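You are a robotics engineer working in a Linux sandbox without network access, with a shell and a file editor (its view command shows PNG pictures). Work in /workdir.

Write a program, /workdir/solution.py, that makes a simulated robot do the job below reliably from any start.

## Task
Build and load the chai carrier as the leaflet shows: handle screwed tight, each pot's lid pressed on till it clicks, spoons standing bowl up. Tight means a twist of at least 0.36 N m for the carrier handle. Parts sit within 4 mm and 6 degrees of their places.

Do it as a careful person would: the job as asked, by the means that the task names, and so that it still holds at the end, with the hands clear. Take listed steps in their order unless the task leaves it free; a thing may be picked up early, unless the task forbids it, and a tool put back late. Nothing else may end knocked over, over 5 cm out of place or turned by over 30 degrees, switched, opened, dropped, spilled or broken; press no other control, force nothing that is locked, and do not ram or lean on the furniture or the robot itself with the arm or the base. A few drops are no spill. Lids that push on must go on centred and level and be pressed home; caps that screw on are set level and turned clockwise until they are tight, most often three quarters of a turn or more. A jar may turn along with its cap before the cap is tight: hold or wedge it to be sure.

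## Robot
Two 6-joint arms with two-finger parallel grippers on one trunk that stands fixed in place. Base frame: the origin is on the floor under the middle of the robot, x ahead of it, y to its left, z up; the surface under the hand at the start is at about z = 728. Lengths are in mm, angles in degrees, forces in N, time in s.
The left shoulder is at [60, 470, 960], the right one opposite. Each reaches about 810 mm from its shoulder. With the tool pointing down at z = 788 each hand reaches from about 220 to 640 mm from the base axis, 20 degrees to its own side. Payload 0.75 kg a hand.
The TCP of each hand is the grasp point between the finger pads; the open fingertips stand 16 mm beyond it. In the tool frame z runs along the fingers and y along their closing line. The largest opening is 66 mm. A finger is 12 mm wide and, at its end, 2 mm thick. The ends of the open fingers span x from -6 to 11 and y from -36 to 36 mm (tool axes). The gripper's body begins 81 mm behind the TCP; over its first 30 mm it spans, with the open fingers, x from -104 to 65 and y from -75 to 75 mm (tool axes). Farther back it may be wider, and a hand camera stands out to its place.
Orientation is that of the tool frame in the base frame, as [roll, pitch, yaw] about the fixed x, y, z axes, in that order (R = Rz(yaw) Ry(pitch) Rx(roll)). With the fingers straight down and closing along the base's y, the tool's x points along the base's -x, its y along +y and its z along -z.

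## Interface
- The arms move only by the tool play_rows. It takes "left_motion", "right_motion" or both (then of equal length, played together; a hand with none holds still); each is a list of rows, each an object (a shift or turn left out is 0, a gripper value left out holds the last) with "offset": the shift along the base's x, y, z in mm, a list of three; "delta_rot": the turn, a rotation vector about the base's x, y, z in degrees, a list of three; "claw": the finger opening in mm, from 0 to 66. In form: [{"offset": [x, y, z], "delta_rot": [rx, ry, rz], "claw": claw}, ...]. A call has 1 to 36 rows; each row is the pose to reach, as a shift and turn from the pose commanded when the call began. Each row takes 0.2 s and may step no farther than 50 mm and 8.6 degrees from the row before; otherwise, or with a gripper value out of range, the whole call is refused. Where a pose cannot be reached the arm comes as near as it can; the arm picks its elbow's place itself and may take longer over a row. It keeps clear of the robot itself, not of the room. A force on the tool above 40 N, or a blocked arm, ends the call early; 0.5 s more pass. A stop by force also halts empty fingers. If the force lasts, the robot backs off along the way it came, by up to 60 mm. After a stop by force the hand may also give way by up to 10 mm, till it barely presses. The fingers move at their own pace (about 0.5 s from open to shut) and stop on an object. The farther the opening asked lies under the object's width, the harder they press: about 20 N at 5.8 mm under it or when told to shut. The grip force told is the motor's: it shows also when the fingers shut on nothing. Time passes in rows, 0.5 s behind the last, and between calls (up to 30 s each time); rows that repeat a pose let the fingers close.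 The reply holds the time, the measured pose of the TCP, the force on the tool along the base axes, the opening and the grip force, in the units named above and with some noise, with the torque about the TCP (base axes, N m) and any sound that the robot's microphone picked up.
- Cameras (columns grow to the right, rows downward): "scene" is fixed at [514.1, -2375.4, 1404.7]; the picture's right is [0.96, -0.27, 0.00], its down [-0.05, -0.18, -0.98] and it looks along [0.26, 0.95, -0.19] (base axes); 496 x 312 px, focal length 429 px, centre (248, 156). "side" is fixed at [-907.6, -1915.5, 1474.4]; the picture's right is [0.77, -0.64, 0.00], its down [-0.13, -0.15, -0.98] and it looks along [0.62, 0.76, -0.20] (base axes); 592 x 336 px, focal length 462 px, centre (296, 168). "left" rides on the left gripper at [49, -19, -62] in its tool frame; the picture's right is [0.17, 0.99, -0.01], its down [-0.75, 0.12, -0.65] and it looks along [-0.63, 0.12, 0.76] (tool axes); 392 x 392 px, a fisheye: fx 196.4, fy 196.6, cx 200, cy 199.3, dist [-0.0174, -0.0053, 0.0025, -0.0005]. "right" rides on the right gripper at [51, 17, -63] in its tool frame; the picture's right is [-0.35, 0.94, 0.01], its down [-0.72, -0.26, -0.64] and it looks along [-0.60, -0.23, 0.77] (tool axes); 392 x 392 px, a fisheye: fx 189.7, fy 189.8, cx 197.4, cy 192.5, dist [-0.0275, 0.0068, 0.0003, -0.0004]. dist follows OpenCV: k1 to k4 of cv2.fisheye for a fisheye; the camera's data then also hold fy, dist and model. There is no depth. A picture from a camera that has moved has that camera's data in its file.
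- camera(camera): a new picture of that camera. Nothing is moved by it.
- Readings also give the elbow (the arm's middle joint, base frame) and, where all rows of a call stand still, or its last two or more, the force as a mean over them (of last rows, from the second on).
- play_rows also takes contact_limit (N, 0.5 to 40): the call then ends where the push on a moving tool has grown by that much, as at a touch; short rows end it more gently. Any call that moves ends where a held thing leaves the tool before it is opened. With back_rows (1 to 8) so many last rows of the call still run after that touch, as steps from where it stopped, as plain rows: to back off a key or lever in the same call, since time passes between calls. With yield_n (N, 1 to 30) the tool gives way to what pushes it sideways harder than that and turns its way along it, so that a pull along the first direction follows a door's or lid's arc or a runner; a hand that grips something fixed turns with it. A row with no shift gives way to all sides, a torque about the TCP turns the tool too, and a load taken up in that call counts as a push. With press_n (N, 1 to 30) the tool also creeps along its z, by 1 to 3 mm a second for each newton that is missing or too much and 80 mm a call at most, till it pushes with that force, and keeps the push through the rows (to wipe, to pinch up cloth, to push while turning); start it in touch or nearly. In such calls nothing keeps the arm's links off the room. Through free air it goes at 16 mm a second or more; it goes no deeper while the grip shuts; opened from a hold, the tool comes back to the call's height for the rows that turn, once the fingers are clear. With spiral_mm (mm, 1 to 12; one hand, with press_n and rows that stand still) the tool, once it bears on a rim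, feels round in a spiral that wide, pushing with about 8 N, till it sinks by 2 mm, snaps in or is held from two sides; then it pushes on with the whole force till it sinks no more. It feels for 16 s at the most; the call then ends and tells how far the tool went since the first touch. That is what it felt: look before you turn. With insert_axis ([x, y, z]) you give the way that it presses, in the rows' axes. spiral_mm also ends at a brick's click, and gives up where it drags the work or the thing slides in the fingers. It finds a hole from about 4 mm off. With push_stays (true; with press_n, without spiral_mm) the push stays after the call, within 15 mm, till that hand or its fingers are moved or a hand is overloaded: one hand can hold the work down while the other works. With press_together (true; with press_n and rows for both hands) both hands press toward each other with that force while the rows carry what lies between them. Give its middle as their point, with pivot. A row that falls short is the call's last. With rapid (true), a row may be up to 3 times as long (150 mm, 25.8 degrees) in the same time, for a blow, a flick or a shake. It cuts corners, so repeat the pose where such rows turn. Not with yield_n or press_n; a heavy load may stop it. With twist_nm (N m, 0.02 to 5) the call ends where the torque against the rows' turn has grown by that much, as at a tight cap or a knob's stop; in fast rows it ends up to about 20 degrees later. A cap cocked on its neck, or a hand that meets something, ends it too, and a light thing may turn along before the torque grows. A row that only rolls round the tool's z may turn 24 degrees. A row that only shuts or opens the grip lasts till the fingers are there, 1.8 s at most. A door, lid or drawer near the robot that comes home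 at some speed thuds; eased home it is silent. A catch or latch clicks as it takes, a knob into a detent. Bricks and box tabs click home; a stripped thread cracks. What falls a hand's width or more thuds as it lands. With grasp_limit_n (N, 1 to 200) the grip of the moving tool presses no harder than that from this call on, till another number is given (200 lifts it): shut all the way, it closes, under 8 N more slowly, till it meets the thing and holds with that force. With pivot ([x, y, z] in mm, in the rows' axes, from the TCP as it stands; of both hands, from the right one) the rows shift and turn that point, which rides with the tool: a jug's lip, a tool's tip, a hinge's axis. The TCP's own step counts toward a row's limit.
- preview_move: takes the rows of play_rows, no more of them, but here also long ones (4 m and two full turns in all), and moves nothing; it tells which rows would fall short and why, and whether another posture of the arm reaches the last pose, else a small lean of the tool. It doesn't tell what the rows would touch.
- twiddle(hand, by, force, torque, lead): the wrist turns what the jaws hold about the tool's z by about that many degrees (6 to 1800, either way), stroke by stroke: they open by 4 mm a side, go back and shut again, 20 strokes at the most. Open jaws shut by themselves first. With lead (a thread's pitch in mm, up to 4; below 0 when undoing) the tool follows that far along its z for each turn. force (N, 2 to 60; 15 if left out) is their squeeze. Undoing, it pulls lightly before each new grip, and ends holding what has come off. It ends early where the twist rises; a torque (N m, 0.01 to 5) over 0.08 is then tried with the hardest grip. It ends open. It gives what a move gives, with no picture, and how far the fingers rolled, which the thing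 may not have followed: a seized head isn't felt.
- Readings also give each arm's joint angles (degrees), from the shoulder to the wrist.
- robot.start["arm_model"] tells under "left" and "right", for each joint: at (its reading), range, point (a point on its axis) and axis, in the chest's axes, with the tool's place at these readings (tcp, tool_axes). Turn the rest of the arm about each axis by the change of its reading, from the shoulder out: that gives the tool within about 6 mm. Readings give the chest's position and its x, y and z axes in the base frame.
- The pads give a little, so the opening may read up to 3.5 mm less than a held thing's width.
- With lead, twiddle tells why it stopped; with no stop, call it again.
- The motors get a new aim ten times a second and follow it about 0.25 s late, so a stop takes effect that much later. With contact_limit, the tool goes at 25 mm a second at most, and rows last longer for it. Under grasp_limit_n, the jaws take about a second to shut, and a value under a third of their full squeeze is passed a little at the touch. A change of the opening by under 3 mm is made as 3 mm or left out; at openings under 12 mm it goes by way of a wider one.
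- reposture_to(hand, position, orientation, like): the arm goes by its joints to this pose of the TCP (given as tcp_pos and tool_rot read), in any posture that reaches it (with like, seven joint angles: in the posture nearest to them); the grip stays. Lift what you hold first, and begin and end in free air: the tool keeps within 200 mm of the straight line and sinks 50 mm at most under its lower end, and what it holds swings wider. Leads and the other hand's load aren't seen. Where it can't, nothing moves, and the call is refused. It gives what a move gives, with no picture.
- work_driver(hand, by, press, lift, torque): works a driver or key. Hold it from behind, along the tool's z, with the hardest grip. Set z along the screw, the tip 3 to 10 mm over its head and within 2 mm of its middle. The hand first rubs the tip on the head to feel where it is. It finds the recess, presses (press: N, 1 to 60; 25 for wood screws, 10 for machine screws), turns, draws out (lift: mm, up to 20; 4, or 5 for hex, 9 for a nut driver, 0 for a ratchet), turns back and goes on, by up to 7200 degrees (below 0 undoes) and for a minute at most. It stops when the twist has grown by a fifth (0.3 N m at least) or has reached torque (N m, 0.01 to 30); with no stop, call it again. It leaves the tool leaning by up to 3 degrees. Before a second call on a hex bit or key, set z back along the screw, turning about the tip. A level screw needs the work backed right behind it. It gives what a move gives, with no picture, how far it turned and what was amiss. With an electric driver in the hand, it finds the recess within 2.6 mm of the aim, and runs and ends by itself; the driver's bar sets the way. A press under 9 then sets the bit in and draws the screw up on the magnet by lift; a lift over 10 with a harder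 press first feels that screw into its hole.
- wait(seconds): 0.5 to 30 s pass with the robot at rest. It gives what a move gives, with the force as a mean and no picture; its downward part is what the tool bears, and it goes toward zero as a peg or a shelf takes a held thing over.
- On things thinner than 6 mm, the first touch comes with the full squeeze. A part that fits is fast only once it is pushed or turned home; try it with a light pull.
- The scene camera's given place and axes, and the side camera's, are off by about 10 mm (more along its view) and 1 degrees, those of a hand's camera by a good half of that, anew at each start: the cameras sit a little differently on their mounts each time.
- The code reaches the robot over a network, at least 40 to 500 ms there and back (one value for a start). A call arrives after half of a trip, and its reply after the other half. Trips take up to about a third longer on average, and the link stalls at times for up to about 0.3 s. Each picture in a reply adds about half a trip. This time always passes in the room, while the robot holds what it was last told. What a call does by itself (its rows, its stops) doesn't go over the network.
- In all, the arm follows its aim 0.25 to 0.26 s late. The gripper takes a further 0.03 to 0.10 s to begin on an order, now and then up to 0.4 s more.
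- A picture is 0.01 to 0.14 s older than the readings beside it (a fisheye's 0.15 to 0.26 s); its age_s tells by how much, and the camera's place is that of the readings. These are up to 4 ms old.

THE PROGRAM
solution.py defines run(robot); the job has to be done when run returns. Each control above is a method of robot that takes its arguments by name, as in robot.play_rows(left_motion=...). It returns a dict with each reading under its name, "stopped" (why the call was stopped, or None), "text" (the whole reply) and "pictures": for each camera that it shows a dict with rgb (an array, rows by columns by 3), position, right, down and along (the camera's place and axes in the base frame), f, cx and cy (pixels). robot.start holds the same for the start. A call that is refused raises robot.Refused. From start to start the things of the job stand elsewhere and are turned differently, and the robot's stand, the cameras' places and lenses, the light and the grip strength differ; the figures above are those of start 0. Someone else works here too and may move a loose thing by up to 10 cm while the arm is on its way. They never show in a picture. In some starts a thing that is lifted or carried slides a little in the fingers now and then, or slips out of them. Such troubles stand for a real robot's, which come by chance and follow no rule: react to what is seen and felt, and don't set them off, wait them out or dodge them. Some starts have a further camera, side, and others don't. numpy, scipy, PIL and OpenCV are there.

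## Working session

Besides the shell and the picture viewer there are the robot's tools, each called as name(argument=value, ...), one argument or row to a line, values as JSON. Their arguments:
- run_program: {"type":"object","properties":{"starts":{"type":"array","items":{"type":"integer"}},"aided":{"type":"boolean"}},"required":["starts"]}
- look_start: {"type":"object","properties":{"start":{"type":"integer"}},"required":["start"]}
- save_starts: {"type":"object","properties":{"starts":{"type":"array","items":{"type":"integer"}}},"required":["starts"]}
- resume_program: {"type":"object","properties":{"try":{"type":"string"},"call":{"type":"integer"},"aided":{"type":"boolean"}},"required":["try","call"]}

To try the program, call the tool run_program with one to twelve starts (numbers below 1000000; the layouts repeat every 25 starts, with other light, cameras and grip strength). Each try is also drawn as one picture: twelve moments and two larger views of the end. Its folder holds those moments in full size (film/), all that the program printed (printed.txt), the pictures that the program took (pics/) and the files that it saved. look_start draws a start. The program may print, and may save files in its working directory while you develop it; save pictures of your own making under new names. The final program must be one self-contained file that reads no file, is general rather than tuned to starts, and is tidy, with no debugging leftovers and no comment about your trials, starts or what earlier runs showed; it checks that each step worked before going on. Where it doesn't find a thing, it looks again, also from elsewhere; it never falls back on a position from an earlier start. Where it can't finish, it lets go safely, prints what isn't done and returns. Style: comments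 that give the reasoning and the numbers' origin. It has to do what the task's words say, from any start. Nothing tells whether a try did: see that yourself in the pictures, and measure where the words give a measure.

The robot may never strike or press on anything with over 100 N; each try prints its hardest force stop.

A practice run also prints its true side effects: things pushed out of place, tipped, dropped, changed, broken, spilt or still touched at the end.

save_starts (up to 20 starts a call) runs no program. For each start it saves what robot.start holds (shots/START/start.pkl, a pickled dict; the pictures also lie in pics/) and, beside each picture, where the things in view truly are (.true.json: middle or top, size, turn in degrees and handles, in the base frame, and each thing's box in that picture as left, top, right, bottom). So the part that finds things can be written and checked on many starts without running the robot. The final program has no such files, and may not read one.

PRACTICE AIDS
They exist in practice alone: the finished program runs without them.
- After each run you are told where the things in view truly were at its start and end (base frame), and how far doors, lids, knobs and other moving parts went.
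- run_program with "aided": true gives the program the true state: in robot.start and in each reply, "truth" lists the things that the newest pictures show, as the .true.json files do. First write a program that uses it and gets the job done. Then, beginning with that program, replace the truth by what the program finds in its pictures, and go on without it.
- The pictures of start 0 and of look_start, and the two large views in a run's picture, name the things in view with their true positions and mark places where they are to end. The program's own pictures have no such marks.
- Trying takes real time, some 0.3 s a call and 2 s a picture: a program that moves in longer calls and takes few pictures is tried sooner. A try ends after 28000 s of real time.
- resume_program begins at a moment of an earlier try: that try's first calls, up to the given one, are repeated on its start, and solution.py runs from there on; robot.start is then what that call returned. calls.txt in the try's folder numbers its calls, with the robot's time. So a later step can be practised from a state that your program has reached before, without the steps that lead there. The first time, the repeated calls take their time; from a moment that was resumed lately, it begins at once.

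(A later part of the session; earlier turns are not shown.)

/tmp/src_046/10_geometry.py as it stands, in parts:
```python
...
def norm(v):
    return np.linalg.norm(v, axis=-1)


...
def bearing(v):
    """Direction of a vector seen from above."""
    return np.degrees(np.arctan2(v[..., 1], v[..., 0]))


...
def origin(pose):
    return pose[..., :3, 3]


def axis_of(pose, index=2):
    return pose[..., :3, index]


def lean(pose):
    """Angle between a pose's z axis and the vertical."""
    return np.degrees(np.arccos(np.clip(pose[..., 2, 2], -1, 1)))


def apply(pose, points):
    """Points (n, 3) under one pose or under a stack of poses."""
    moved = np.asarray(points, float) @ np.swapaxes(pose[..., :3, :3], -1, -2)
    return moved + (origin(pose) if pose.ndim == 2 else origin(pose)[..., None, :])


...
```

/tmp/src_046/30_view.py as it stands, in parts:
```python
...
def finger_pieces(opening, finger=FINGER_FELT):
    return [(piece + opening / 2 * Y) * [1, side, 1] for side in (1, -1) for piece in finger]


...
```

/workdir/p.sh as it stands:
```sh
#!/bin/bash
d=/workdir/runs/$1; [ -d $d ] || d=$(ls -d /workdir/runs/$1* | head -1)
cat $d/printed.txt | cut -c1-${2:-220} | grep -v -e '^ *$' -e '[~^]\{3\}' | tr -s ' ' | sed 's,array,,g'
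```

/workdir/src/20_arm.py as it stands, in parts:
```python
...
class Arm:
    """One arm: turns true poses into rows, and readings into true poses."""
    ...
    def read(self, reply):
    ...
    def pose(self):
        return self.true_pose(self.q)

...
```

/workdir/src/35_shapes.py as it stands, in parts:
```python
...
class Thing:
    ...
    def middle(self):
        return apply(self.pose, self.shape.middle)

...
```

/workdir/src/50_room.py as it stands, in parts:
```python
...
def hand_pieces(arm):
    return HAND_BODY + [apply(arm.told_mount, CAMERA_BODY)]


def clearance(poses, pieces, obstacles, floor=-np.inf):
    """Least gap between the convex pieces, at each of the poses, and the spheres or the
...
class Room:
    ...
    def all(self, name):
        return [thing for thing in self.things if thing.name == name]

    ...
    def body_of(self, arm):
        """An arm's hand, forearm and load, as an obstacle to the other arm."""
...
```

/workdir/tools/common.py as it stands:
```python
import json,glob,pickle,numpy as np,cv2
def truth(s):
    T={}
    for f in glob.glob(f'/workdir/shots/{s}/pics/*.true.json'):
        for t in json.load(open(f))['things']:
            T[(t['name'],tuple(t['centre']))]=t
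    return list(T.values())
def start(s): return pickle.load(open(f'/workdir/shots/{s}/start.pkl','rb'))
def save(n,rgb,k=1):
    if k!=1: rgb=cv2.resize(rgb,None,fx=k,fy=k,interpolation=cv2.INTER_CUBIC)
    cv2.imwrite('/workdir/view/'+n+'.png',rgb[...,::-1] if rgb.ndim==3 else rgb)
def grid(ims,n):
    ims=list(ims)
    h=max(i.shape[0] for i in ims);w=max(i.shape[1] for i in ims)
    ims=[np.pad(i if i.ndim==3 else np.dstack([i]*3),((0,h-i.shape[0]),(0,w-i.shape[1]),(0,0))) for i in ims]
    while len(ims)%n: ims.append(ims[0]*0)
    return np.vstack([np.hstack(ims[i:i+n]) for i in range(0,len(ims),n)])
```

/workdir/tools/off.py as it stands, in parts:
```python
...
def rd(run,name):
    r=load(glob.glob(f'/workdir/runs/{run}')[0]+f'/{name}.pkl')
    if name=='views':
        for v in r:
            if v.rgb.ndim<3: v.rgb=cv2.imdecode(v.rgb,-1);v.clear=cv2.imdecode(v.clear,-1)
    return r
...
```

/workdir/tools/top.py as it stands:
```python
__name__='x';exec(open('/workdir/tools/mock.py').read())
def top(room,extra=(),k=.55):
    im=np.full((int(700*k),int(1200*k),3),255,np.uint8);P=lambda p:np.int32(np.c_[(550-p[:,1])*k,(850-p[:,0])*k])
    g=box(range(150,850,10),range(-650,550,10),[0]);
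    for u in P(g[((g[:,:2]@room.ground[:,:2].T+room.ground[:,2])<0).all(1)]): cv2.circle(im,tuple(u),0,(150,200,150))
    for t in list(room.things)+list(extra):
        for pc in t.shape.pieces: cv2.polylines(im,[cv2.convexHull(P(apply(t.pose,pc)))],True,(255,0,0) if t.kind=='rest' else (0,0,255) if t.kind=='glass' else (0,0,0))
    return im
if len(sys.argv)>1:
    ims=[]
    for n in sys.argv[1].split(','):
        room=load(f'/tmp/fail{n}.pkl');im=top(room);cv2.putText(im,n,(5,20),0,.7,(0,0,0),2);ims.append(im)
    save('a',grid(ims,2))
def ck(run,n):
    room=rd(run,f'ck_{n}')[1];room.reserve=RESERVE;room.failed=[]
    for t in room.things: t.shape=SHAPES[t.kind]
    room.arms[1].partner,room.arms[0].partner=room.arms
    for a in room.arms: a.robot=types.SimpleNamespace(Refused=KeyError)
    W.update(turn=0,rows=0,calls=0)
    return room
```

View /workdir/view/a.png

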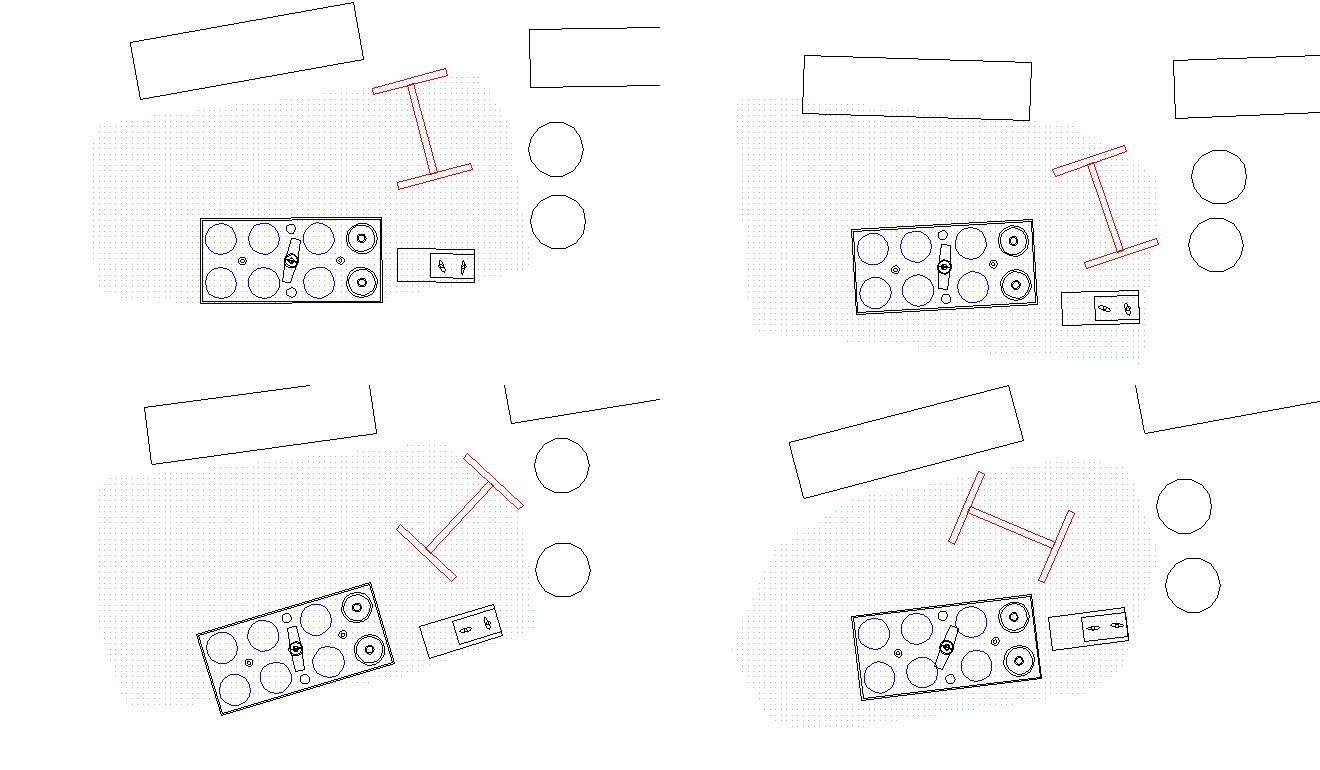

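```bash
cd /workdir && ./p.sh 048_start166 260 | sed -n '/CHECKPOINT 1 /,$p' | head -50; cat src/20_arm.py
```

```text
[129/46] CHECKPOINT 1 clock 252.3
[138/47] carrier 0.94 332 [-2.2 1. -2.3 -0.4 -0. 0.3]
[146/49] carrier 0.85 523 [ 2.2 -1. 0.1 -0.4 -0.5 -0.4]
[146/49] correction True [ 2.2 -1. 2.4 0. 0. -0.4]
[146/49] PLAN plate left True 2.59 24.0 24.0 [ 0. 44.3 2.1] [550.6 136.5 759. ]
[150/50] seen plate 1.89 [ 0.6 -0.3 0.2 0.1 0. -0.1]
[152/50] at [ 0.1 0.4 0.1 -0.2 0.1 0.1]
[153/50] width 47.2 [ 0.4 0. 0.1 -0.1 0.1 0.1]
[155/51] hold plate 0.97 257 [ 0.1 -0.3 -0.2 -0.1 -0.7 -0.1] 47.2
[157/52] hold plate 0.89 274 [ 1.7 -0.1 -1.1 -0.2 -12. -0. ] 47.5
[159/53] hold plate 0.87 285 [ 1.1 0.1 -1. -0. -8.2 0. ] 47.5
[161/54] hold plate 0.84 285 [-0. -0. 0. 0. 0.2 0. ] 47.5
[164/54] robot says {'right hand out of reach, approached as far as the arm can': 'row 19 (row 19: the arm would meet the other arm; short by 4.0 mm and 0.0 degrees)'}
Trouble with the ring plate on the base: the right arm was stopped on its way: row 19 (row 19: the arm would meet the other arm; short by 4.0 mm and 0.0 degrees).
[164/54] TROUBLE at fit_plate>find_carrier>look_round>look_at>travel
While clearing the left hand: the plate cannot be placed as it is held.
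While clearing the left hand: the plate cannot be placed as it is held.
While clearing the left hand: the left arm cannot reach [382. 102. 748.].
While clearing the left hand: the left arm cannot reach [382. 103. 748.].
[172/54] tight route 0.6
[172/54] tight route 0.6
[172/54] tight route 0.6
[172/54] tight route 0.6
[172/54] tight route 0.6
[172/54] looked again [('green lid', ([ 683. , -213.6, 730.2]), 10)]
[174/54] !!MOVED ring plate [330.0, 98.0, 763.0] [330.0, 98.0, 735.0] 0 hands [53, 581]
[179/55] carrier 0.58 332 [-2.4 2.5 -2.8 -0.4 0. -0.1]
[182/55] tight route 0.2
[188/57] carrier 0.86 523 [ 2.7 -2.6 0. -0.5 -0.3 0.1]
[188/57] correction True [ 2.7 -2.6 2.8 0. 0. 0.1]
[188/57] PLAN plate left True 3.02 8.12 8.0 [ 0. 43.2 3.1] [550.5 136.4 758.5]
[189/57] tight route 0.6
Trouble with the ring plate on the base: no free way for the left arm.
[189/57] TROUBLE at fit_plate>lift_plate>grasp>travel
While clearing the left hand: the plate cannot be placed as it is held.
While clearing the left hand: the plate cannot be placed as it is held.
[190/57] tight route 0.2
[190/57] tight route 0.2
While clearing the left hand: the left arm cannot reach [381. 100. 753.].
While clearing the left hand: the left arm cannot reach [382. 101. 749.].
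[195/57] tight route 0.6
[195/57] tight route 0.6
[195/57] tight route 0.6
[195/57] tight route 0.6
[195/57] tight route 0.6
[214/66] tight route 0.6
[214/66] tight route 0.6
[214/66] tight route 0.6
[214/66] tight route 0.6
[214/66] tight route 0.6
# --------------------------------------------------------------------------------------
# The arms.
# --------------------------------------------------------------------------------------
# Link sizes, read off robot.start["arm_model"]: the upper arm is cranked by 60 in 300.
UPPER_ARM = np.array([60.0, 0.0, 300.0])
FOREARM, HAND = 300.0, 199.7
# The wrist reaches 606 from the shoulder; stopping short keeps the elbow clearly bent.
WRIST_REACH = 598.0
# The model's joint ranges, less a margin where the job can spare it. The wrist always stays
# bent one way, since it has to whirl round to pass through straight.
JOINT_LOW = np.array([-150.0, -60.0, 25.0, -168.0, 9.0, -168.0])
JOINT_HIGH = np.array([150.0, 70.0, 165.0, 168.0, 122.0, 168.0])
JOINT_STIFFNESS = np.array([95, 145, 230, 70, 110, 27])  # N m per radian, from pushes on the table
WIDE_OPEN = 66.0


class Trouble(Exception):
    """A step did not work out; the message says what was seen or felt."""


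def forward(shoulder, q):
    """Tool pose for joint angles (..., 6)."""
    q = np.moveaxis(np.asarray(q), -1, 0)
    return (shoulder @ turn(2, q[0]) @ turn(1, q[1]) @ shift(UPPER_ARM) @ turn(1, q[2])
            @ shift(FOREARM * Z) @ turn(2, q[3]) @ turn(1, q[4]) @ turn(2, q[5])
            @ shift(HAND * Z))


def backward(shoulder, pose):
    """Joint angles for tool poses, elbow up, and the wrist's distance from the shoulder."""
    pose = inv(shoulder) @ pose
    wrist = origin(pose) - HAND * axis_of(pose)
    far, upper = norm(wrist), norm(UPPER_ARM)
    crank = np.arctan2(UPPER_ARM[0], UPPER_ARM[2])
    bend = np.arccos(np.clip((far**2 - upper**2 - FOREARM**2) / (2 * upper * FOREARM), -1, 1))
    rise = np.arctan2(FOREARM * np.sin(bend), upper + FOREARM * np.cos(bend))
    q0 = bearing(wrist)
    q1 = np.degrees(np.arctan2(norm(wrist[..., :2]), wrist[..., 2]) - rise - crank)
    q2 = np.degrees(bend + crank)
    m = turn(1, -q1 - q2) @ turn(2, -q0) @ pose
    q5 = np.degrees(np.arctan2(m[..., 2, 1], -m[..., 2, 0]))
    return np.stack([q0, q1, q2, bearing(axis_of(m)), lean(m), q5], -1), far


def trails(q):
    """Reading minus command of each joint after it has moved down its scale (first row) or
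    up it (second row). Measured in free air; the shoulder's share grows as it leans out."""
    out = np.sin(np.radians(q[1]))
    sag = np.array([0, 0.92 + out, 0.42, 0, 0, 0])
    friction = np.array([0.15, 0.92 + 0.52 * out, 0.38, 0.2, 0.26, 0.15])
    return np.array([sag + friction, sag - friction])


class Arm:
    """One arm: turns true poses into rows, and readings into true poses."""

    def __init__(self, robot, side):
        self.robot, self.side, self.partner = robot, side, None
        self.sign = 1 if side == "left" else -1
        start = robot.start
        self.nominal = shift(np.add(start["arm_model"][side]["point"][1], start["chest position"]))
        # What calibration corrects: the shoulder's place, the joints' zeros, the camera.
        self.shoulder, self.zeros = self.nominal, np.zeros(6)
        self.heard = ""  # the sounds during this arm's moves
        self.read(start)
        self.told_mount = inv(self.reading) @ told_pose(start["pictures"][side])
        self.mount, self.mount_firmness = self.told_mount, None
        self.extra_trail = np.zeros((2, 6))
        self.guess_command()
        self.lens_radius = self.grey = None
        # The thing in the fingers, its pose and width there, and the pose it was taken from.
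        self.held = self.in_hand = self.held_width = self.taken_from = None

    def read(self, reply):
        self.reply = reply
        self.heard += reply.get("heard") or ""
        self.reading = shift(reply[self.side + "_tcp_pos"])
        self.reading[:3, :3] = Rotation.from_euler(
            "xyz", reply[self.side + "_tool_rot"], degrees=True).as_matrix()
        self.width = reply[self.side + "_gripper_width"]
        # The told joint angles come in tenths of a degree, a millimetre at the hand.
        self.q = backward(self.nominal, self.reading)[0]

    def true_pose(self, q):
        return forward(self.shoulder, q + self.zeros)

    @property
    def pose(self):
        return self.true_pose(self.q)

    def solve(self, pose):
        """Motor angles for true poses, and whether each is within reach."""
        q, far = backward(self.shoulder, pose)
        q = q - self.zeros
        return q, (far < WRIST_REACH) & np.all((q > JOINT_LOW) & (q < JOINT_HIGH), -1)

    def outward(self, point):
        return bearing(point - origin(self.shoulder))

    def play(self, commands, claw=None, **options):
        """Send commanded poses as rows. Tells why the robot stopped early, if it did."""
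        poses = [self.command]
        for pose in commands:  # split what exceeds a row's 50 mm or 8.6 degrees
            last, step = poses[-1], untwist(inv(poses[-1]) @ pose)
            parts = int(max(norm(step[:3]) / 48, norm(step[3:]) / 8.2)) + 1
            poses += [between(last, pose, (i + 1) / parts) for i in range(parts)]
        for first in range(1, len(poses), 20):  # 20 rows turn less than half a turn
            chunk, rows = poses[first:first + 20], []
            for pose in chunk:
                rows.append({"offset": (origin(pose) - origin(self.command)).tolist(),
                             "delta_rot": untwist(pose @ inv(self.command))[3:].tolist()})
                if claw is not None:
                    rows[-1]["claw"] = float(np.clip(claw, 0, WIDE_OPEN))
            self.read(self.robot.play_rows(**{self.side + "_motion": rows}, **options))
            self.command = chunk[-1]
            short = [text for key, text in self.reply.items() if "out of reach" in key]
            for arm in (self, self.partner) if self.reply["stopped"] or short else ():
                arm.guess_command()
            if self.held and self.width < 0.55 * self.held_width:
                raise Trouble(f"the {self.let_go().name} has slipped out of the fingers")
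            if self.reply["stopped"] or short:
                return self.reply["stopped"] or short[0]
        return None

    def let_go(self):
        """Count the held thing as standing on its own from now on."""
        thing, self.held = self.held, None
        thing.pose = self.pose @ self.in_hand
        return thing

    def guess_command(self):
        """Rows count from the commanded pose, which is not told. At the start and after a
        stop of either arm it lies about where the arm stands, less its sag."""
        self.command = forward(self.nominal, self.q - trails(self.q).mean(0))
        self.command_known = False
        self.sense = np.zeros(6)  # the way each joint moved last
        self.effort = 0.0

    def fix_command(self):
        """Make the commanded pose known again by naming it outright."""
        if self.command_known:
            return
        angles = Rotation.from_matrix(self.command[:3, :3]).as_euler("xyz", degrees=True)
        try:
            self.read(self.robot.reposture_to(
                hand=self.side, position=origin(self.command).tolist(), orientation=angles.tolist(),
                like=list(self.reply[self.side + "_joint angles"])))
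        except self.robot.Refused:
            return
        self.command_known = not self.reply["stopped"]

    def aim(self):
        return backward(self.nominal, self.command)[0]

    def follow(self, path, effort=0.0, **options):
        """Go along motor angles, each joint aimed ahead by what it is going to trail, and
        by `effort` more. A joint that need not move keeps its aim; nor is it turned back
        through its whole friction for a trifle."""
        self.fix_command()
        at, aim, aims = self.q.copy(), self.aim() - self.effort, []
        for q in path:
            moves = np.abs(q - at + 0.03 * self.sense) > 0.07
            self.sense[moves] = np.sign(q - at)[moves]
            at[moves] = q[moves]
            aim = np.where(moves, at - np.choose(self.sense > 0, trails(q) + self.extra_trail), aim)
            aims.append(aim + effort)
        self.effort = effort
        # One more row at the end: the arm follows a quarter of a second late.
        return self.play(forward(self.nominal, aims + aims[-1:]), **options)

    def straight(self, goal, start=None, step=25.0):
        """Motor angles along a straight line to a pose, or None where that leaves the reach."""
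        path = [self.q if start is None else start]
        begin = self.true_pose(path[0])
        way = untwist(inv(begin) @ goal)
        count = int(max(norm(way[:3]) / step, norm(way[3:]) / min(step / 2, 6))) + 1
        for i in range(count):
            q, ok = self.solve(begin @ twist(way * (i + 1) / count))
            if not ok or np.abs(q - path[-1]).max() > 30:
                return None
            path.append(q)
        return path[1:]

    def move(self, goal, step=25.0, **options):
        """Straight to a pose, `step` mm to a row."""
        path = self.straight(goal, step=step)
        if path is None:
            raise Trouble(f"the {self.side} arm cannot reach {origin(goal).round()}")
        return self.follow(path, **options)

    def settle(self, goal, within=0.7, tries=5):
        """In free air: repeat a move till the readings say that the hand is there. The
        motors' aims come in steps, so each try lands anew within about 0.6 mm."""
        wanted = self.solve(goal)[0]
        for _ in range(tries):
            miss, asked = origin(self.pose) - origin(goal), wanted - self.q
            if norm(miss[:2]) < within and abs(miss[2]) < within + 1:
                break
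            self.move(goal, step=12.0)
            # Friction differs from place to place: allow for most of what was missed here.
            learnt = 0.5 * np.clip(self.q - wanted, -0.4, 0.4) * np.array([asked < -0.1, asked > 0.1])
            self.extra_trail = np.clip(self.extra_trail + learnt, -0.7, 0.7)

    def grip(self, opening, **options):
        self.play([self.command] * 2, claw=opening, **options)
        return self.width

    def strength(self):
        """How hard the empty fingers can squeeze."""
        opening = self.width
        self.grip(0, grasp_limit_n=200)
        force = self.reply[self.side + "_grip_force"]
        self.grip(opening)
        return force

    def look(self):
        return View(self, self.robot.camera(camera=self.side)["pictures"][self.side])
```

```bash
cd /workdir && cat src/45_find.py
```

```text
# --------------------------------------------------------------------------------------
# Finding things. Seen from anywhere, a level rim falls on the same spot of a plane at its
# own height; so the edges of all views are laid on that plane and searched for the rim.
# --------------------------------------------------------------------------------------
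CELL = 2.0
# The ways a thing can rest: its pose on the table, the height of the rim or contour that is
# searched for, and the turn after which it looks the same. The first is the usual way.
ON_SIDE = turn(0, 90)
RESTS = {
    "plate": [(shift(height * Z), height, 180) for height in (PLATE_REST, PIN_TOP)],
    "base": [(np.eye(4), 10, 180)],
    "sleeve": [(np.eye(4), 34, 0), (shift(11 * Z) @ ON_SIDE, 11, 180)],
    "handle": [(shift(13 * Z) @ turn(0, 91), 11, 360), (shift(3 * Z), BAR_HEIGHT + 3, 180)],
    "glass": [(np.eye(4), 85, 0), (shift(21 * Z) @ turn(0, 85), 25, 360)],
    "pot": [(np.eye(4), 70, 0), (shift(25 * Z) @ ON_SIDE, 25, 360)],
    "lid": [(np.eye(4), 11, 0)],
    "spoon": [(shift(3 * Z) @ ON_SIDE, 3, 360)],
    "rest": [(np.eye(4), 16, 180)],
    "block": [(np.eye(4), 36, 360)],
    "bowl": [(np.eye(4), 51, 0)],
    "leaflet": [(LEANING, 2, 360)],
}
# How far a resting thing may be off: along x, y and z of the room, then about them.
STANDING, LYING = (8, 8, 0.7, 0.1, 0.1, 8), (8, 8, 3, 3, 3, 8)


def laid_flat(views, grid, height):
    """The views' edge field and their darkness against the surroundings, on a level plane.
    Near and steep views count most."""
    total, weights = 0.0, 0.03
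    for view in views:
        tone, clear = view.tone_at(grid + height * Z)
        way = view.eye - grid - height * Z
        weight = np.float32(clear * way[..., 2] / 200 * (200 / norm(way))**4)[..., None]
        stretch = np.maximum(1, norm(way)**1.5 / np.abs(way[..., 2])**0.5 / view.focal[0] / CELL)
        light = tone.max(2) * clear
        dark = blur(light, 9) / (blur(clear, 9) + 1e-3) - blur(light, 2) / (blur(clear, 2) + 1e-3)
        total, weights = total + np.dstack([edge_field(tone, clear, 0.7, 0.03 / stretch), dark]) * weight, weights + weight
    return total / weights


def match(field, outline):
    """How much of a level outline lies on edges along it, with its origin at each cell."""
    half = int(np.abs(outline[:, :2]).max() / CELL) + 4
    angle = 2 * np.radians(bearing(outline[:, 3:6]) + 90)
    span = np.arange(-half, half + 1)[:, None]
    rows, columns = (np.exp(-(span - outline[:, k] / CELL)**2) for k in (0, 1))
    return sum(cv2.filter2D(field[..., k], -1, np.float32(rows * wave(angle) @ columns.T), borderType=cv2.BORDER_CONSTANT)
               for k, wave in enumerate((np.cos, np.sin))) / (np.pi * len(outline))


def peaks(score, count):
    """The cells of the highest local maxima."""
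    found = map(tuple, np.argwhere((score == ndimage.maximum_filter(score, 15)) & (score > 0.05)))
    return sorted(found, key=lambda at: -score[at])[:count]


def guesses(kind, rest, views, grid, table, count, yaws=None):
    """The likeliest poses of a thing that rests in a given way, each with its score."""
    pose, height, period = rest
    shape, field = SHAPES[kind], laid_flat(views, grid, table + height)
    pose = shift(-apply(pose, shape.middle) * [1, 1, 0]) @ pose
    outline = placed(pose, shape.outline(apply(inv(pose), [1, 1, 1e4])))
    outline = outline[np.abs(outline[:, 2] - height) < 8]
    if yaws is None:
        yaws = np.arange(0, period + 0.1, 220 / norm(outline[:, :2]).max())  # steps of 4 mm
    best, turned = np.full(grid.shape[:2], -1.0), np.zeros(grid.shape[:2])
    for yaw in yaws:
        score = match(field, placed(turn(2, yaw), outline))
        turned, best = np.where(score > best, yaw, turned), np.maximum(score, best)
    if kind == "sleeve":  # small and black: its darkness tells more than its rim
        best = best / 2 + ndimage.maximum_filter(laid_flat(views, grid, table + height / 2)[..., 2], 3)
    return [(best[at], shift(grid[at] + table * Z) @ turn(2, turned[at]) @ pose) for at in peaks(best, count)]


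def best_views(thing, views, count=4):
    """The nearest views that have most of a thing in them."""
    points = thing.spheres()[:, :3]
    worth = [view.sees(points).mean()**2 / norm(view.eye - thing.middle) for view in views]
    return [views[i] for i in np.argsort(worth)[::-1][:count] if worth[i] > 0]


def colour_fits(thing, views):
    """Whether the thing has the colour of its name. Against the camera's mean tone, green
    parts have 0.2 more green than red and blue; the sleeve is 0.25 darker, its bore 0.8."""
    def tone_of(local):
        points = apply(thing.pose, np.vstack(local))
        tones = [sample(v.tone, v.project(points))[v.sees(points)] - v.arm.grey for v in views]
        return np.median(np.vstack(tones + [np.zeros(3)]), 0)

    tone = tone_of([piece.mean(0) + 0.7 * (piece - piece.mean(0)) for piece in thing.shape.pieces])
    green = tone @ [-0.5, 1, -0.5] > 0.12
    if thing.kind == "sleeve":  # its top may shine
        return not green and (tone.mean() < -0.15 or tone_of([34 * Z, 33 * Z, 32 * Z]).mean() < -0.6)
    return {"green": green, "white": not green and tone.mean() > -0.2}.get(thing.name.split()[0], True)


# The share of its outline that a thing shows at the least; wrong spots mostly show half that.
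LEAST_SHARE = {"glass": 0.4, "pot": 0.36, "sleeve": 0.5, "handle": 0.45, "rest": 0.4}


def refit(thing, views, screens=(), slack=None, about=None, reaches=(6, 4, 3, 2)):
    """Move a copy of a thing onto the edges nearby. Its merit is over 1 if it is there."""
    found = copy.copy(thing)
    found.merit = found.in_view = 0
    views = best_views(thing, views)
    if views:
        usual = STANDING if lean(thing.pose) < 1 and thing.kind not in ("handle", "spoon") else LYING
        fit = Fit(thing.shape.outline, thing.pose, views, slack or usual, reaches,
                  [screen for screen in screens if screen is not thing],
                  shift(thing.middle if about is None else about))
        found.pose, found.in_view = fit.pose, fit.in_view
        if colour_fits(found, views):  # a glimpse of a small part proves little
            found.merit = fit.share * min(1, fit.in_view / 0.4) / LEAST_SHARE.get(thing.kind, 0.5)
    return found


def refit_widely(thing, views, screens):
    """The same from several starts, since a thin outline may catch on the wrong edge."""
    starts = list(shift(4 * heading(np.arange(0, 360, 72))) @ thing.pose)
    screens = [screen for screen in screens if screen is not thing]
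    return max((refit(Thing(thing.name, pose), views, screens) for pose in [thing.pose] + starts),
               key=lambda found: found.merit)


def search(name, views, grid, table, others, ways=1, count=1, yaws=None):
    """Up to `count` things of a name, in the first so many ways of resting, that are seen
    on the grid where none of the others stands."""
    def ranked(pairs):
        """What shows in one view only counts less: it may be anything along that line of sight."""
        return sorted(pairs, key=lambda pair: -(pair[0] + 0.5) * pair[1].merit * (3 + len(best_views(pair[1], views, 2))))

    kind, tried, found = name.split()[-1], [], []
    for rest in RESTS[kind][:ways]:
        for score, pose in guesses(kind, rest, views, grid, table, count + 6 + grid.size // 40000, yaws):
            thing = Thing(name, pose)
            if not any(other.takes_up(thing.middle, 4) for other in others):
                tried.append((score, refit(thing, views, others)))
    tried = ranked([(score, refit_widely(thing, views, others)) for score, thing in ranked(tried)[:count + 4]])
    record('search', name, [((s + .5) * t.merit, t) for s, t in tried])  #DEV
    for _, thing in tried:
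        if thing.merit > 1 and not any(other.takes_up(thing.middle, 15) for other in found):
            found.append(thing)
    return found[:count]


def stands_out(view, points):
    """How clearly a thin upright rod shows at each point, from 0 to 1, and if it is in view."""
    aside = 5 * unit(np.cross(view.eye - points, Z))
    (left, a), (middle, b), (right, c) = (view.tone_at(points + k * aside) for k in (-1, 0, 1))
    return np.tanh(np.minimum(norm(middle - left), norm(middle - right)) / 0.2), a * b * c


def stems(views, grid, table):
    """How clearly such a rod stands over each cell, above the spoons' block or the plate."""
    total, weights = 0.0, 0.3
    for view in views:
        for height in table + np.array([47, 58, 69, 80]):
            clearly, seen = stands_out(view, grid + height * Z)
            weight = seen * norm((view.eye - grid)[..., :2]) * 200 / norm(view.eye - grid - height * Z)**2
            total, weights = total + weight * clearly, weights + weight
    return total / weights


def spoon_at(foot, views, screens):
    """The spoon that stands on a spot, turned any way and leaning a little."""
    tries = [refit(Thing("spoon", shift(foot) @ turn(2, yaw)), views, screens,
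                   (1.5, 1.5, 0.7, 2.5, 2.5, 20), foot + 15 * Z, (4, 3, 2, 2)) for yaw in range(0, 180, 30)]
    return max(tries, key=lambda spoon: spoon.merit)


def standing_spoons(block, views, table, others, count):
    """Up to `count` spoons: in the block's holes, or else upright somewhere near it."""
    grid = level_grid((-130, 130), (-130, 130), CELL) + origin(block.pose) * [1, 1, 0]
    score = stems(views, grid, table)
    feet = [*apply(block.pose, BLOCK_HOLES)] + [grid[at] + (table + 6) * Z for at in peaks(score, 3)]
    found = []
    for i, foot in enumerate(feet):
        if not any(norm(foot - other) < 15 for other in feet[:i]) \
                and not any(other.takes_up(foot, 12) for other in others if other is not block):
            spoon = spoon_at(foot, views, others)
            rank = spoon.merit * score[norm((grid - foot)[..., :2]) < 5].max() + 0.1 * (i < 2)
            note('spoon', apply(inv(block.pose), foot), spoon.merit, rank)  #DEV
            found.append((rank, spoon))
    return [spoon for _, spoon in sorted(found, key=lambda pair: -pair[0]) if spoon.merit > 1][:count]
```

```bash
cd /workdir/tools && cat > x.py <<'E'
import sys;sys.argv=sys.argv[:1]
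exec(open('top.py').read())
run='048_start166';room=ck(run,1);L=rd(run,'log')
r=[l for l in L if l[0]==164][0][3]
for a in room.arms: Arm.read(a,r);print(a.side,origin(a.pose),axis_of(a.pose),axis_of(a.pose,0),r[a.side+'_elbow'])
a=room.arms[1];o=room.body_of(a.partner)
pts=apply(a.pose,np.vstack(finger_pieces(a.width)+hand_pieces(a)))
print(clearance(a.pose[None],finger_pieces(a.width)+hand_pieces(a),o), (cdist(pts,o[:,:3])-o[:,3]).min())
b=room.body_of(a);D=cdist(b[:,:3],o[:,:3])-o[:,3]-b[:,3:];i,j=np.unravel_index(D.argmin(),D.shape);print(D.min(),b[i],o[j])
print(r['text'][:600])
E
python3 x.py; grep -l "meet the other arm" ../runs/0[34]*/printed.txt; grep -h "robot says.*out of reach" ../runs/04*/printed.txt | cut -c1-250
```

```text
left [379.43 105.78 806.63] [-0.41 -0.   -0.91] [-0.91 -0.07  0.4 ] [256.0, 286.9, 1107.0]
right [470.88  32.64 939.74] [ 0.29  0.36 -0.89] [-0.56 -0.68 -0.46] [224.2, -269.0, 1122.0]
[0.55] 13.293525835421
1.2935258354210006 [ 422.3    62.39 1021.45   12.  ] [ 442.99   74.75 1013.77   12.  ]
clock: 316.9
left_tcp_pos: [374.3, 107.2, 805.3]
left_tool_rot: [177.1, -24.2, -178.5]
left_wrist_force: [-0.6, -0.3, -9.5]
left_torque: [-0.2, -0.28, 0.04]
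left_gripper_width: 47.2
left_grip_force: 24.8
left_joint angles: [43.1, 50.0, 0.0, 63.7, 14.6, 86.3, 40.4]
left_elbow: [256.0, 286.9, 1107.0]
right_tcp_pos: [469.7, 23.1, 933.0]
right_tool_rot: [-178.9, 24.2, -130.6]
right_wrist_force: [-14.5, -17.0, -3.1]
right_torque: [0.06, -0.02, 0.03]
right_gripper_width: 32.9
right_grip_force: 0.1
right_joint angles: [50.8, 46.8, 0.0, 44.5, -1.9, 64.6, 2.0]
right_elbow: [224.2, -269.0, 1122.0]
right
../runs/048_start166/printed.txt
[209/66]    robot says {'left hand out of reach, approached as far as the arm can': "row 1 (row 1: the arm can't take that pose from this posture; short by 0.0 mm and 3.0 degrees)"}
[164/54]    robot says {'right hand out of reach, approached as far as the arm can': 'row 19 (row 19: the arm would meet the other arm; short by 4.0 mm and 0.0 degrees)'}
```

```bash
cd /workdir && ./p.sh 048_start166 400 | sed -n '/CHECKPOINT 1 /,$p' | grep -v "tight route" | sed -n 30,70p; cd tools;  cat > x.py <<'E'
import sys;sys.argv=sys.argv[:1]
exec(open('top.py').read())
run='048_start166';room=ck(run,1)
print([(t.name,origin(t.pose),bearing(axis_of(t.pose,0))) for t in room.all('leaflet')])
for r in rd(run,'rec'):
    if r[0]=='search' and r[1]>170: print(r[1],r[2],r[3][0],[(round(s,2),round(t.merit,2),round(t.in_view,2),t.middle.round(),round(lean(t.pose))) for s,t in r[3][1][:3]])
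E
python3 x.py | sed 's/np.float64//g;s/array//g' | cut -c1-330 | head -24
```

```text
While clearing the left hand: the left arm cannot reach [381. 100. 753.].
While clearing the left hand: the left arm cannot reach [382. 101. 749.].
[214/66] looked again [('glass', ([672. , 250. , 741.6]), 160), ('glass', ([706. , 32.3, 738.1]), 180), ('white pot', ([642.9, 6.5, 747.9]), 361)]
Trouble with the ring plate on the base: the plate has slipped out of the fingers.
[215/66] TROUBLE at fit_plate><genexpr>>strength>grip>play
[220/67] carrier 0.9 323 [ 0.2 0.9 -1.9 -0.3 -0.1 0.1]
[264/88] looked again [('glass', ([681.9, 237.7, 737.5]), 175), ('white pot', ([646.3, 15.8, 744.9]), 354)]
[272/89] carrier 0.92 323 [-2.1 -0.1 -1.2 -0.5 -0.2 0.3]
[279/91] carrier 0.75 503 [ 2. -1.2 -0.4 0.6 -0.2 -0.3]
[279/91] correction True [ 2. -1.2 0.9 0. 0. -0.3]
[279/91] PLAN plate left True 4.79 12.09 12.0 [53.5 -0. 2.9] [551.4 136. 756.5]
[284/92] seen plate 1.97 [ 0.6 -0.7 0.4 -0. -0. -0.1]
[286/92] at [-0.4 0.6 -1.1 -0.1 -0.2 -0.1]
[287/92] width 27.0 [-0.3 1. -0.9 -0.2 -0.2 -0. ]
[289/93] hold plate 0.99 154 [-0.1 -0.3 -0.2 -0.3 -0.1 -0.3] 27.0
[291/94] hold plate 0.97 172 [ 1.4 0.1 -0.8 0.5 -9.8 0.2] 27.3
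[293/95] hold plate 0.96 173 [-0.2 0. -0.7 -0.4 -4. -0.2] 27.3
[295/96] hold plate 0.93 205 [ 0.8 -0. -0.7 -0.2 -6.3 -0.1] 27.3
[297/97] hold plate 0.95 242 [ 1.2 0. -0.8 -0.1 -7.3 -0. ] 27.3
[299/98] hold plate 0.93 259 [ 0.8 -0. -0.8 0. -5.5 0. ] 27.3
[301/99] hold plate 0.96 259 [-0. 0. -0. -0. -0. -0.] 27.3
[303/99] watched [ 2. -1.2 0.9 0. 0. -0.3] [([544.0, 133.0, 746.0], -86.0, 0)]
[307/100] hold plate 0.91 262 [-0.2 -0. 0.2 -0.1 -0. -0. ] 27.3
[309/101] hold plate 0.96 259 [-0. -0. -0.2 0. -0. -0. ] 27.3
[316/102] hold plate 0.96 262 [ 0.1 -0. 0.1 -0. -0. 0. ] 27.3
[316/102] SINK 18.0 [ 9.4 -5.5 34.7] [-6.2 -8.1 35.7 -3.5 0.3 -0.7] [(([8.5, 6.4]), 67.0, 4)]
[319/103] hold plate 0.95 260 [-0. 0. -0. 0. 0. 0.] 27.3
[319/103] SINK 18.0 [11.5 -2.2 34.4] [ -3.1 -11.2 35.5 -3.4 0.2 -0.1] [(([5.7, 9.6]), 67.0, 4)]
[322/104] hold plate 0.96 260 [ 0. 0. -0. 0. -0. 0.] 27.3
[322/104] SINK 18.0 [10.5 -1.1 32. ] [-2.1 -9. 32.5 -3.8 -0.3 -1.1] [(([4.5, 7.7]), 64.0, 4)]
[323/104] !!MOVED white sugar pot [511.0, 340.0, 758.0] [492.0, 347.0, 757.0] 52 hands [168, 815]
[325/105] hold plate 0.98 250 [-0.3 0. 0.2 -0. 2.3 -0.2] 27.3
[325/105] SINK 18.0 [-1.7 1.1 8.9] [ 1.2 1.5 10.6 0.7 1.4 0.3] [(([ 0.9, -1.1]), 44.0, 2)]
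[327/106] hold plate 0.96 253 [ 0. 0. -0.1 0. -0.5 -0.1] 27.3
[327/106] SINK 10.0 [-0.7 0.4 2.8] [0.7 0.3 4.5 0.5 1.3 0.3] [(([ 1. , -0.1]), 38.0, 1)]
[330/106] !!MOVED white sugar pot [492.0, 347.0, 755.0] [491.0, 363.0, 757.0] 52 hands [156, 830]
[331/107] INSPECT plate 1.89 [ 1.6 0.9 1.3 0.2 -0.1 0.6] [(([-1. , 0.1]), 39.0, 0)]
[331/107] CHECKPOINT 2 clock 656.7
[332/107] !!MOVED white sugar pot [491.0, 363.0, 757.0] [514.0, 361.0, 743.0] 90 hands [347, 836]
[337/109] tow gap -13.31
[337/109] PLAN rest left True 0.91 3.97 4.0 [-89. -20.9 18.8] [550.1 227.7 717.4]
[('leaflet', ([681.68, 114.83, 717.44]), (-82.2000000000005)), ('leaflet', ([ 731.54, -508.07,  717.44]), (-83.40000000000049))]
214 66 glass [((1.18), 1.46, (0.46), ([685., 235., 733.]), 92), ((1.05), 1.3, (0.4), ([703.,  37., 742.]), 90), ((0.74), 0.94, (0.96), ([388.,  10., 740.]), 88)]
214 66 white pot [((1.12), 1.3, (1.0), ([651.,  11., 743.]), 84), ((1.07), 1.3, (1.0), ([386., -38., 747.]), 92), ((1.05), 1.3, (1.0), ([336., 205., 736.]), 93)]
226 70 plate [((2.73), 1.98, (1.0), ([374., 119., 758.]), 0), ((1.05), 1.21, (0.73), ([323., 278., 734.]), 0), ((1.0), 1.1, (0.95), ([343.,  23., 734.]), 0)]
226 70 glass [((2.38), 1.99, (1.0), ([420., 164., 765.]), 0), ((2.65), 2.18, (1.0), ([278., 363., 760.]), 0), ((0.69), 0.81, (1.0), ([515., 347., 746.]), 89)]
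264 88 glass [((2.86), 2.17, (1.0), ([429., 241., 765.]), 0), ((2.76), 2.06, (0.8), ([279., 363., 759.]), 0), ((0.97), 1.19, (0.51), ([ 776., -317.,  737.]), 88)]
337 109 rest [((2.78), 2.33, (0.93), ([564., 234., 725.]), 0), ((0.89), 1.03, (0.86), ([326., -14., 724.]), 0), ((0.23), 0.4, (0.55), ([471.,  92., 725.]), 0)]
725 146 glass [((0.91), (1.19), (0.38), ([696., 151., 734.]), 85), ((0.79), (1.03), (0.34), ([691., 188., 734.]), 85), ((0.79), (1.05), (0.33), ([685., 236., 733.]), 85)]
737 150 glass [((1.03), (1.29), (0.34), ([713.,  28., 733.]), 91), ((1.03), (1.23), (0.35), ([714.,   1., 738.]), 87), ((0.65), 0.88, (0.48), ([701.,  90., 760.]), 0)]
776 168 white pot [((2.42), 2.37, (1.0), ([519., 366., 744.]), 91), ((1.27), 1.27, (0.82), ([275., 360., 753.]), 0), ((1.08), 1.34, (0.59), ([ 347., -151.,  735.]), 96)]
788 172 glass [((0.88), (1.09), (0.35), ([715.,  -8., 736.]), 88), ((0.77), (0.93), (0.35), ([714.,  12., 736.]), 85), ((0.74), (0.92), (0.35), ([708.,  51., 736.]), 82)]
840 194 glass [((1.04), (1.31), (0.39), ([702.,  34., 742.]), 94), ((1.01), 1.29, (0.43), ([712., -11., 741.]), 84), ((0.97), 1.33, (0.46), ([691., 126., 744.]), 87)]
```

```bash
cd /workdir/tools;  cat > x.py <<'E'
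from off import *
for d in sorted(glob.glob('/workdir/runs/0[34]*/rec.pkl')):
  run=d.split('/')[-2]
  try: R=rd(run,'rec')
  except Exception: continue
  S=[r for r in R if r[0]=='search' and r[3][0] not in('handle',) and any(lean(t.pose)>45 and t.merit>1 for s,t in r[3][1][:1])]
  if not S: continue
  L=rd(run,'log')
  for r in S:
    T=[l[3]['truth'] for l in L if l[0]<=r[1] and 'truth' in l[3]]
    if not T: continue
    T=[t for t in T[-1] if t['name'].endswith(r[3][0].split()[-1])]
    print(run,r[1],r[3][0],[(round(t.merit,2),round(t.in_view,2),round(lean(t.pose)),'TRUE' if min([norm((t.middle-x['centre'])[:2]) for x in T if x['tilt']>45],default=99)<25 else '-') for s,t in r[3][1][:3]])
E
python3 x.py | sed 's/np.float64//g;s/array//g' | cut -c1-230 | head -50
```

```text
032_start1 835 spoon [(1.42, (1.0), 93, 'TRUE'), (1.13, (0.92), 82, '-'), (1.12, (1.0), 86, '-')]
032_start1 991 spoon [(1.8, (0.96), 86, 'TRUE'), (1.54, (1.0), 92, 'TRUE')]
032_start1 1028 spoon [(1.64, (1.0), 91, 'TRUE'), ((1.48), (0.31), 87, '-'), (1.35, (0.69), 89, '-')]
032_start1 1038 spoon [(1.41, (1.0), 85, '-'), (0.98, (1.0), 89, '-'), (0.92, (1.0), 90, '-')]
032_start1 1074 spoon [(1.75, (0.91), 88, 'TRUE'), (1.63, (0.48), 84, '-'), (1.5, (0.45), 87, '-')]
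032_start1 1085 spoon [(1.85, (0.75), 86, 'TRUE'), (1.6, (1.0), 93, 'TRUE'), (0.93, (1.0), 89, '-')]
038_start6 257 spoon [(1.27, (0.85), 85, '-'), (1.23, (0.51), 92, '-'), (1.21, (0.54), 89, '-')]
038_start6 358 spoon [(1.5, (0.67), 88, '-'), (1.3, (0.51), 90, '-'), (1.3, (0.63), 87, '-')]
047_start63 1061 spoon [(1.32, (0.49), 77, '-'), (1.09, (1.0), 92, '-'), (1.14, (0.77), 93, '-')]
048_start166 214 glass [(1.46, (0.46), 92, '-'), (1.3, (0.4), 90, '-'), (0.94, (0.96), 88, '-')]
048_start166 214 white pot [(1.3, (1.0), 84, '-'), (1.3, (1.0), 92, '-'), (1.3, (1.0), 93, '-')]
048_start166 725 glass [((1.19), (0.38), 85, '-'), ((1.03), (0.34), 85, '-'), ((1.05), (0.33), 85, '-')]
048_start166 737 glass [((1.29), (0.34), 91, '-'), ((1.23), (0.35), 87, '-'), (0.88, (0.48), 0, '-')]
048_start166 776 white pot [(2.37, (1.0), 91, 'TRUE'), (1.27, (0.82), 0, '-'), (1.34, (0.59), 96, '-')]
048_start166 788 glass [((1.09), (0.35), 88, '-'), ((0.93), (0.35), 85, '-'), ((0.92), (0.35), 82, '-')]
048_start166 840 glass [((1.31), (0.39), 94, '-'), (1.29, (0.43), 84, '-'), (1.33, (0.46), 87, '-')]
048_start167 753 spoon [(1.54, (1.0), 88, 'TRUE'), (1.37, (0.94), 89, '-'), (0.96, (0.66), 86, '-')]
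048_start167 890 spoon [(1.65, (1.0), 82, 'TRUE'), (1.24, (0.43), 87, '-'), (1.16, (0.67), 88, '-')]
048_start167 939 spoon [(1.05, (0.59), 91, '-'), ((0.8), (0.26), 90, '-')]
048_start167 987 spoon [(1.41, (0.47), 88, '-'), (1.17, (0.9), 87, '-'), (0.96, (0.46), 90, '-')]
```

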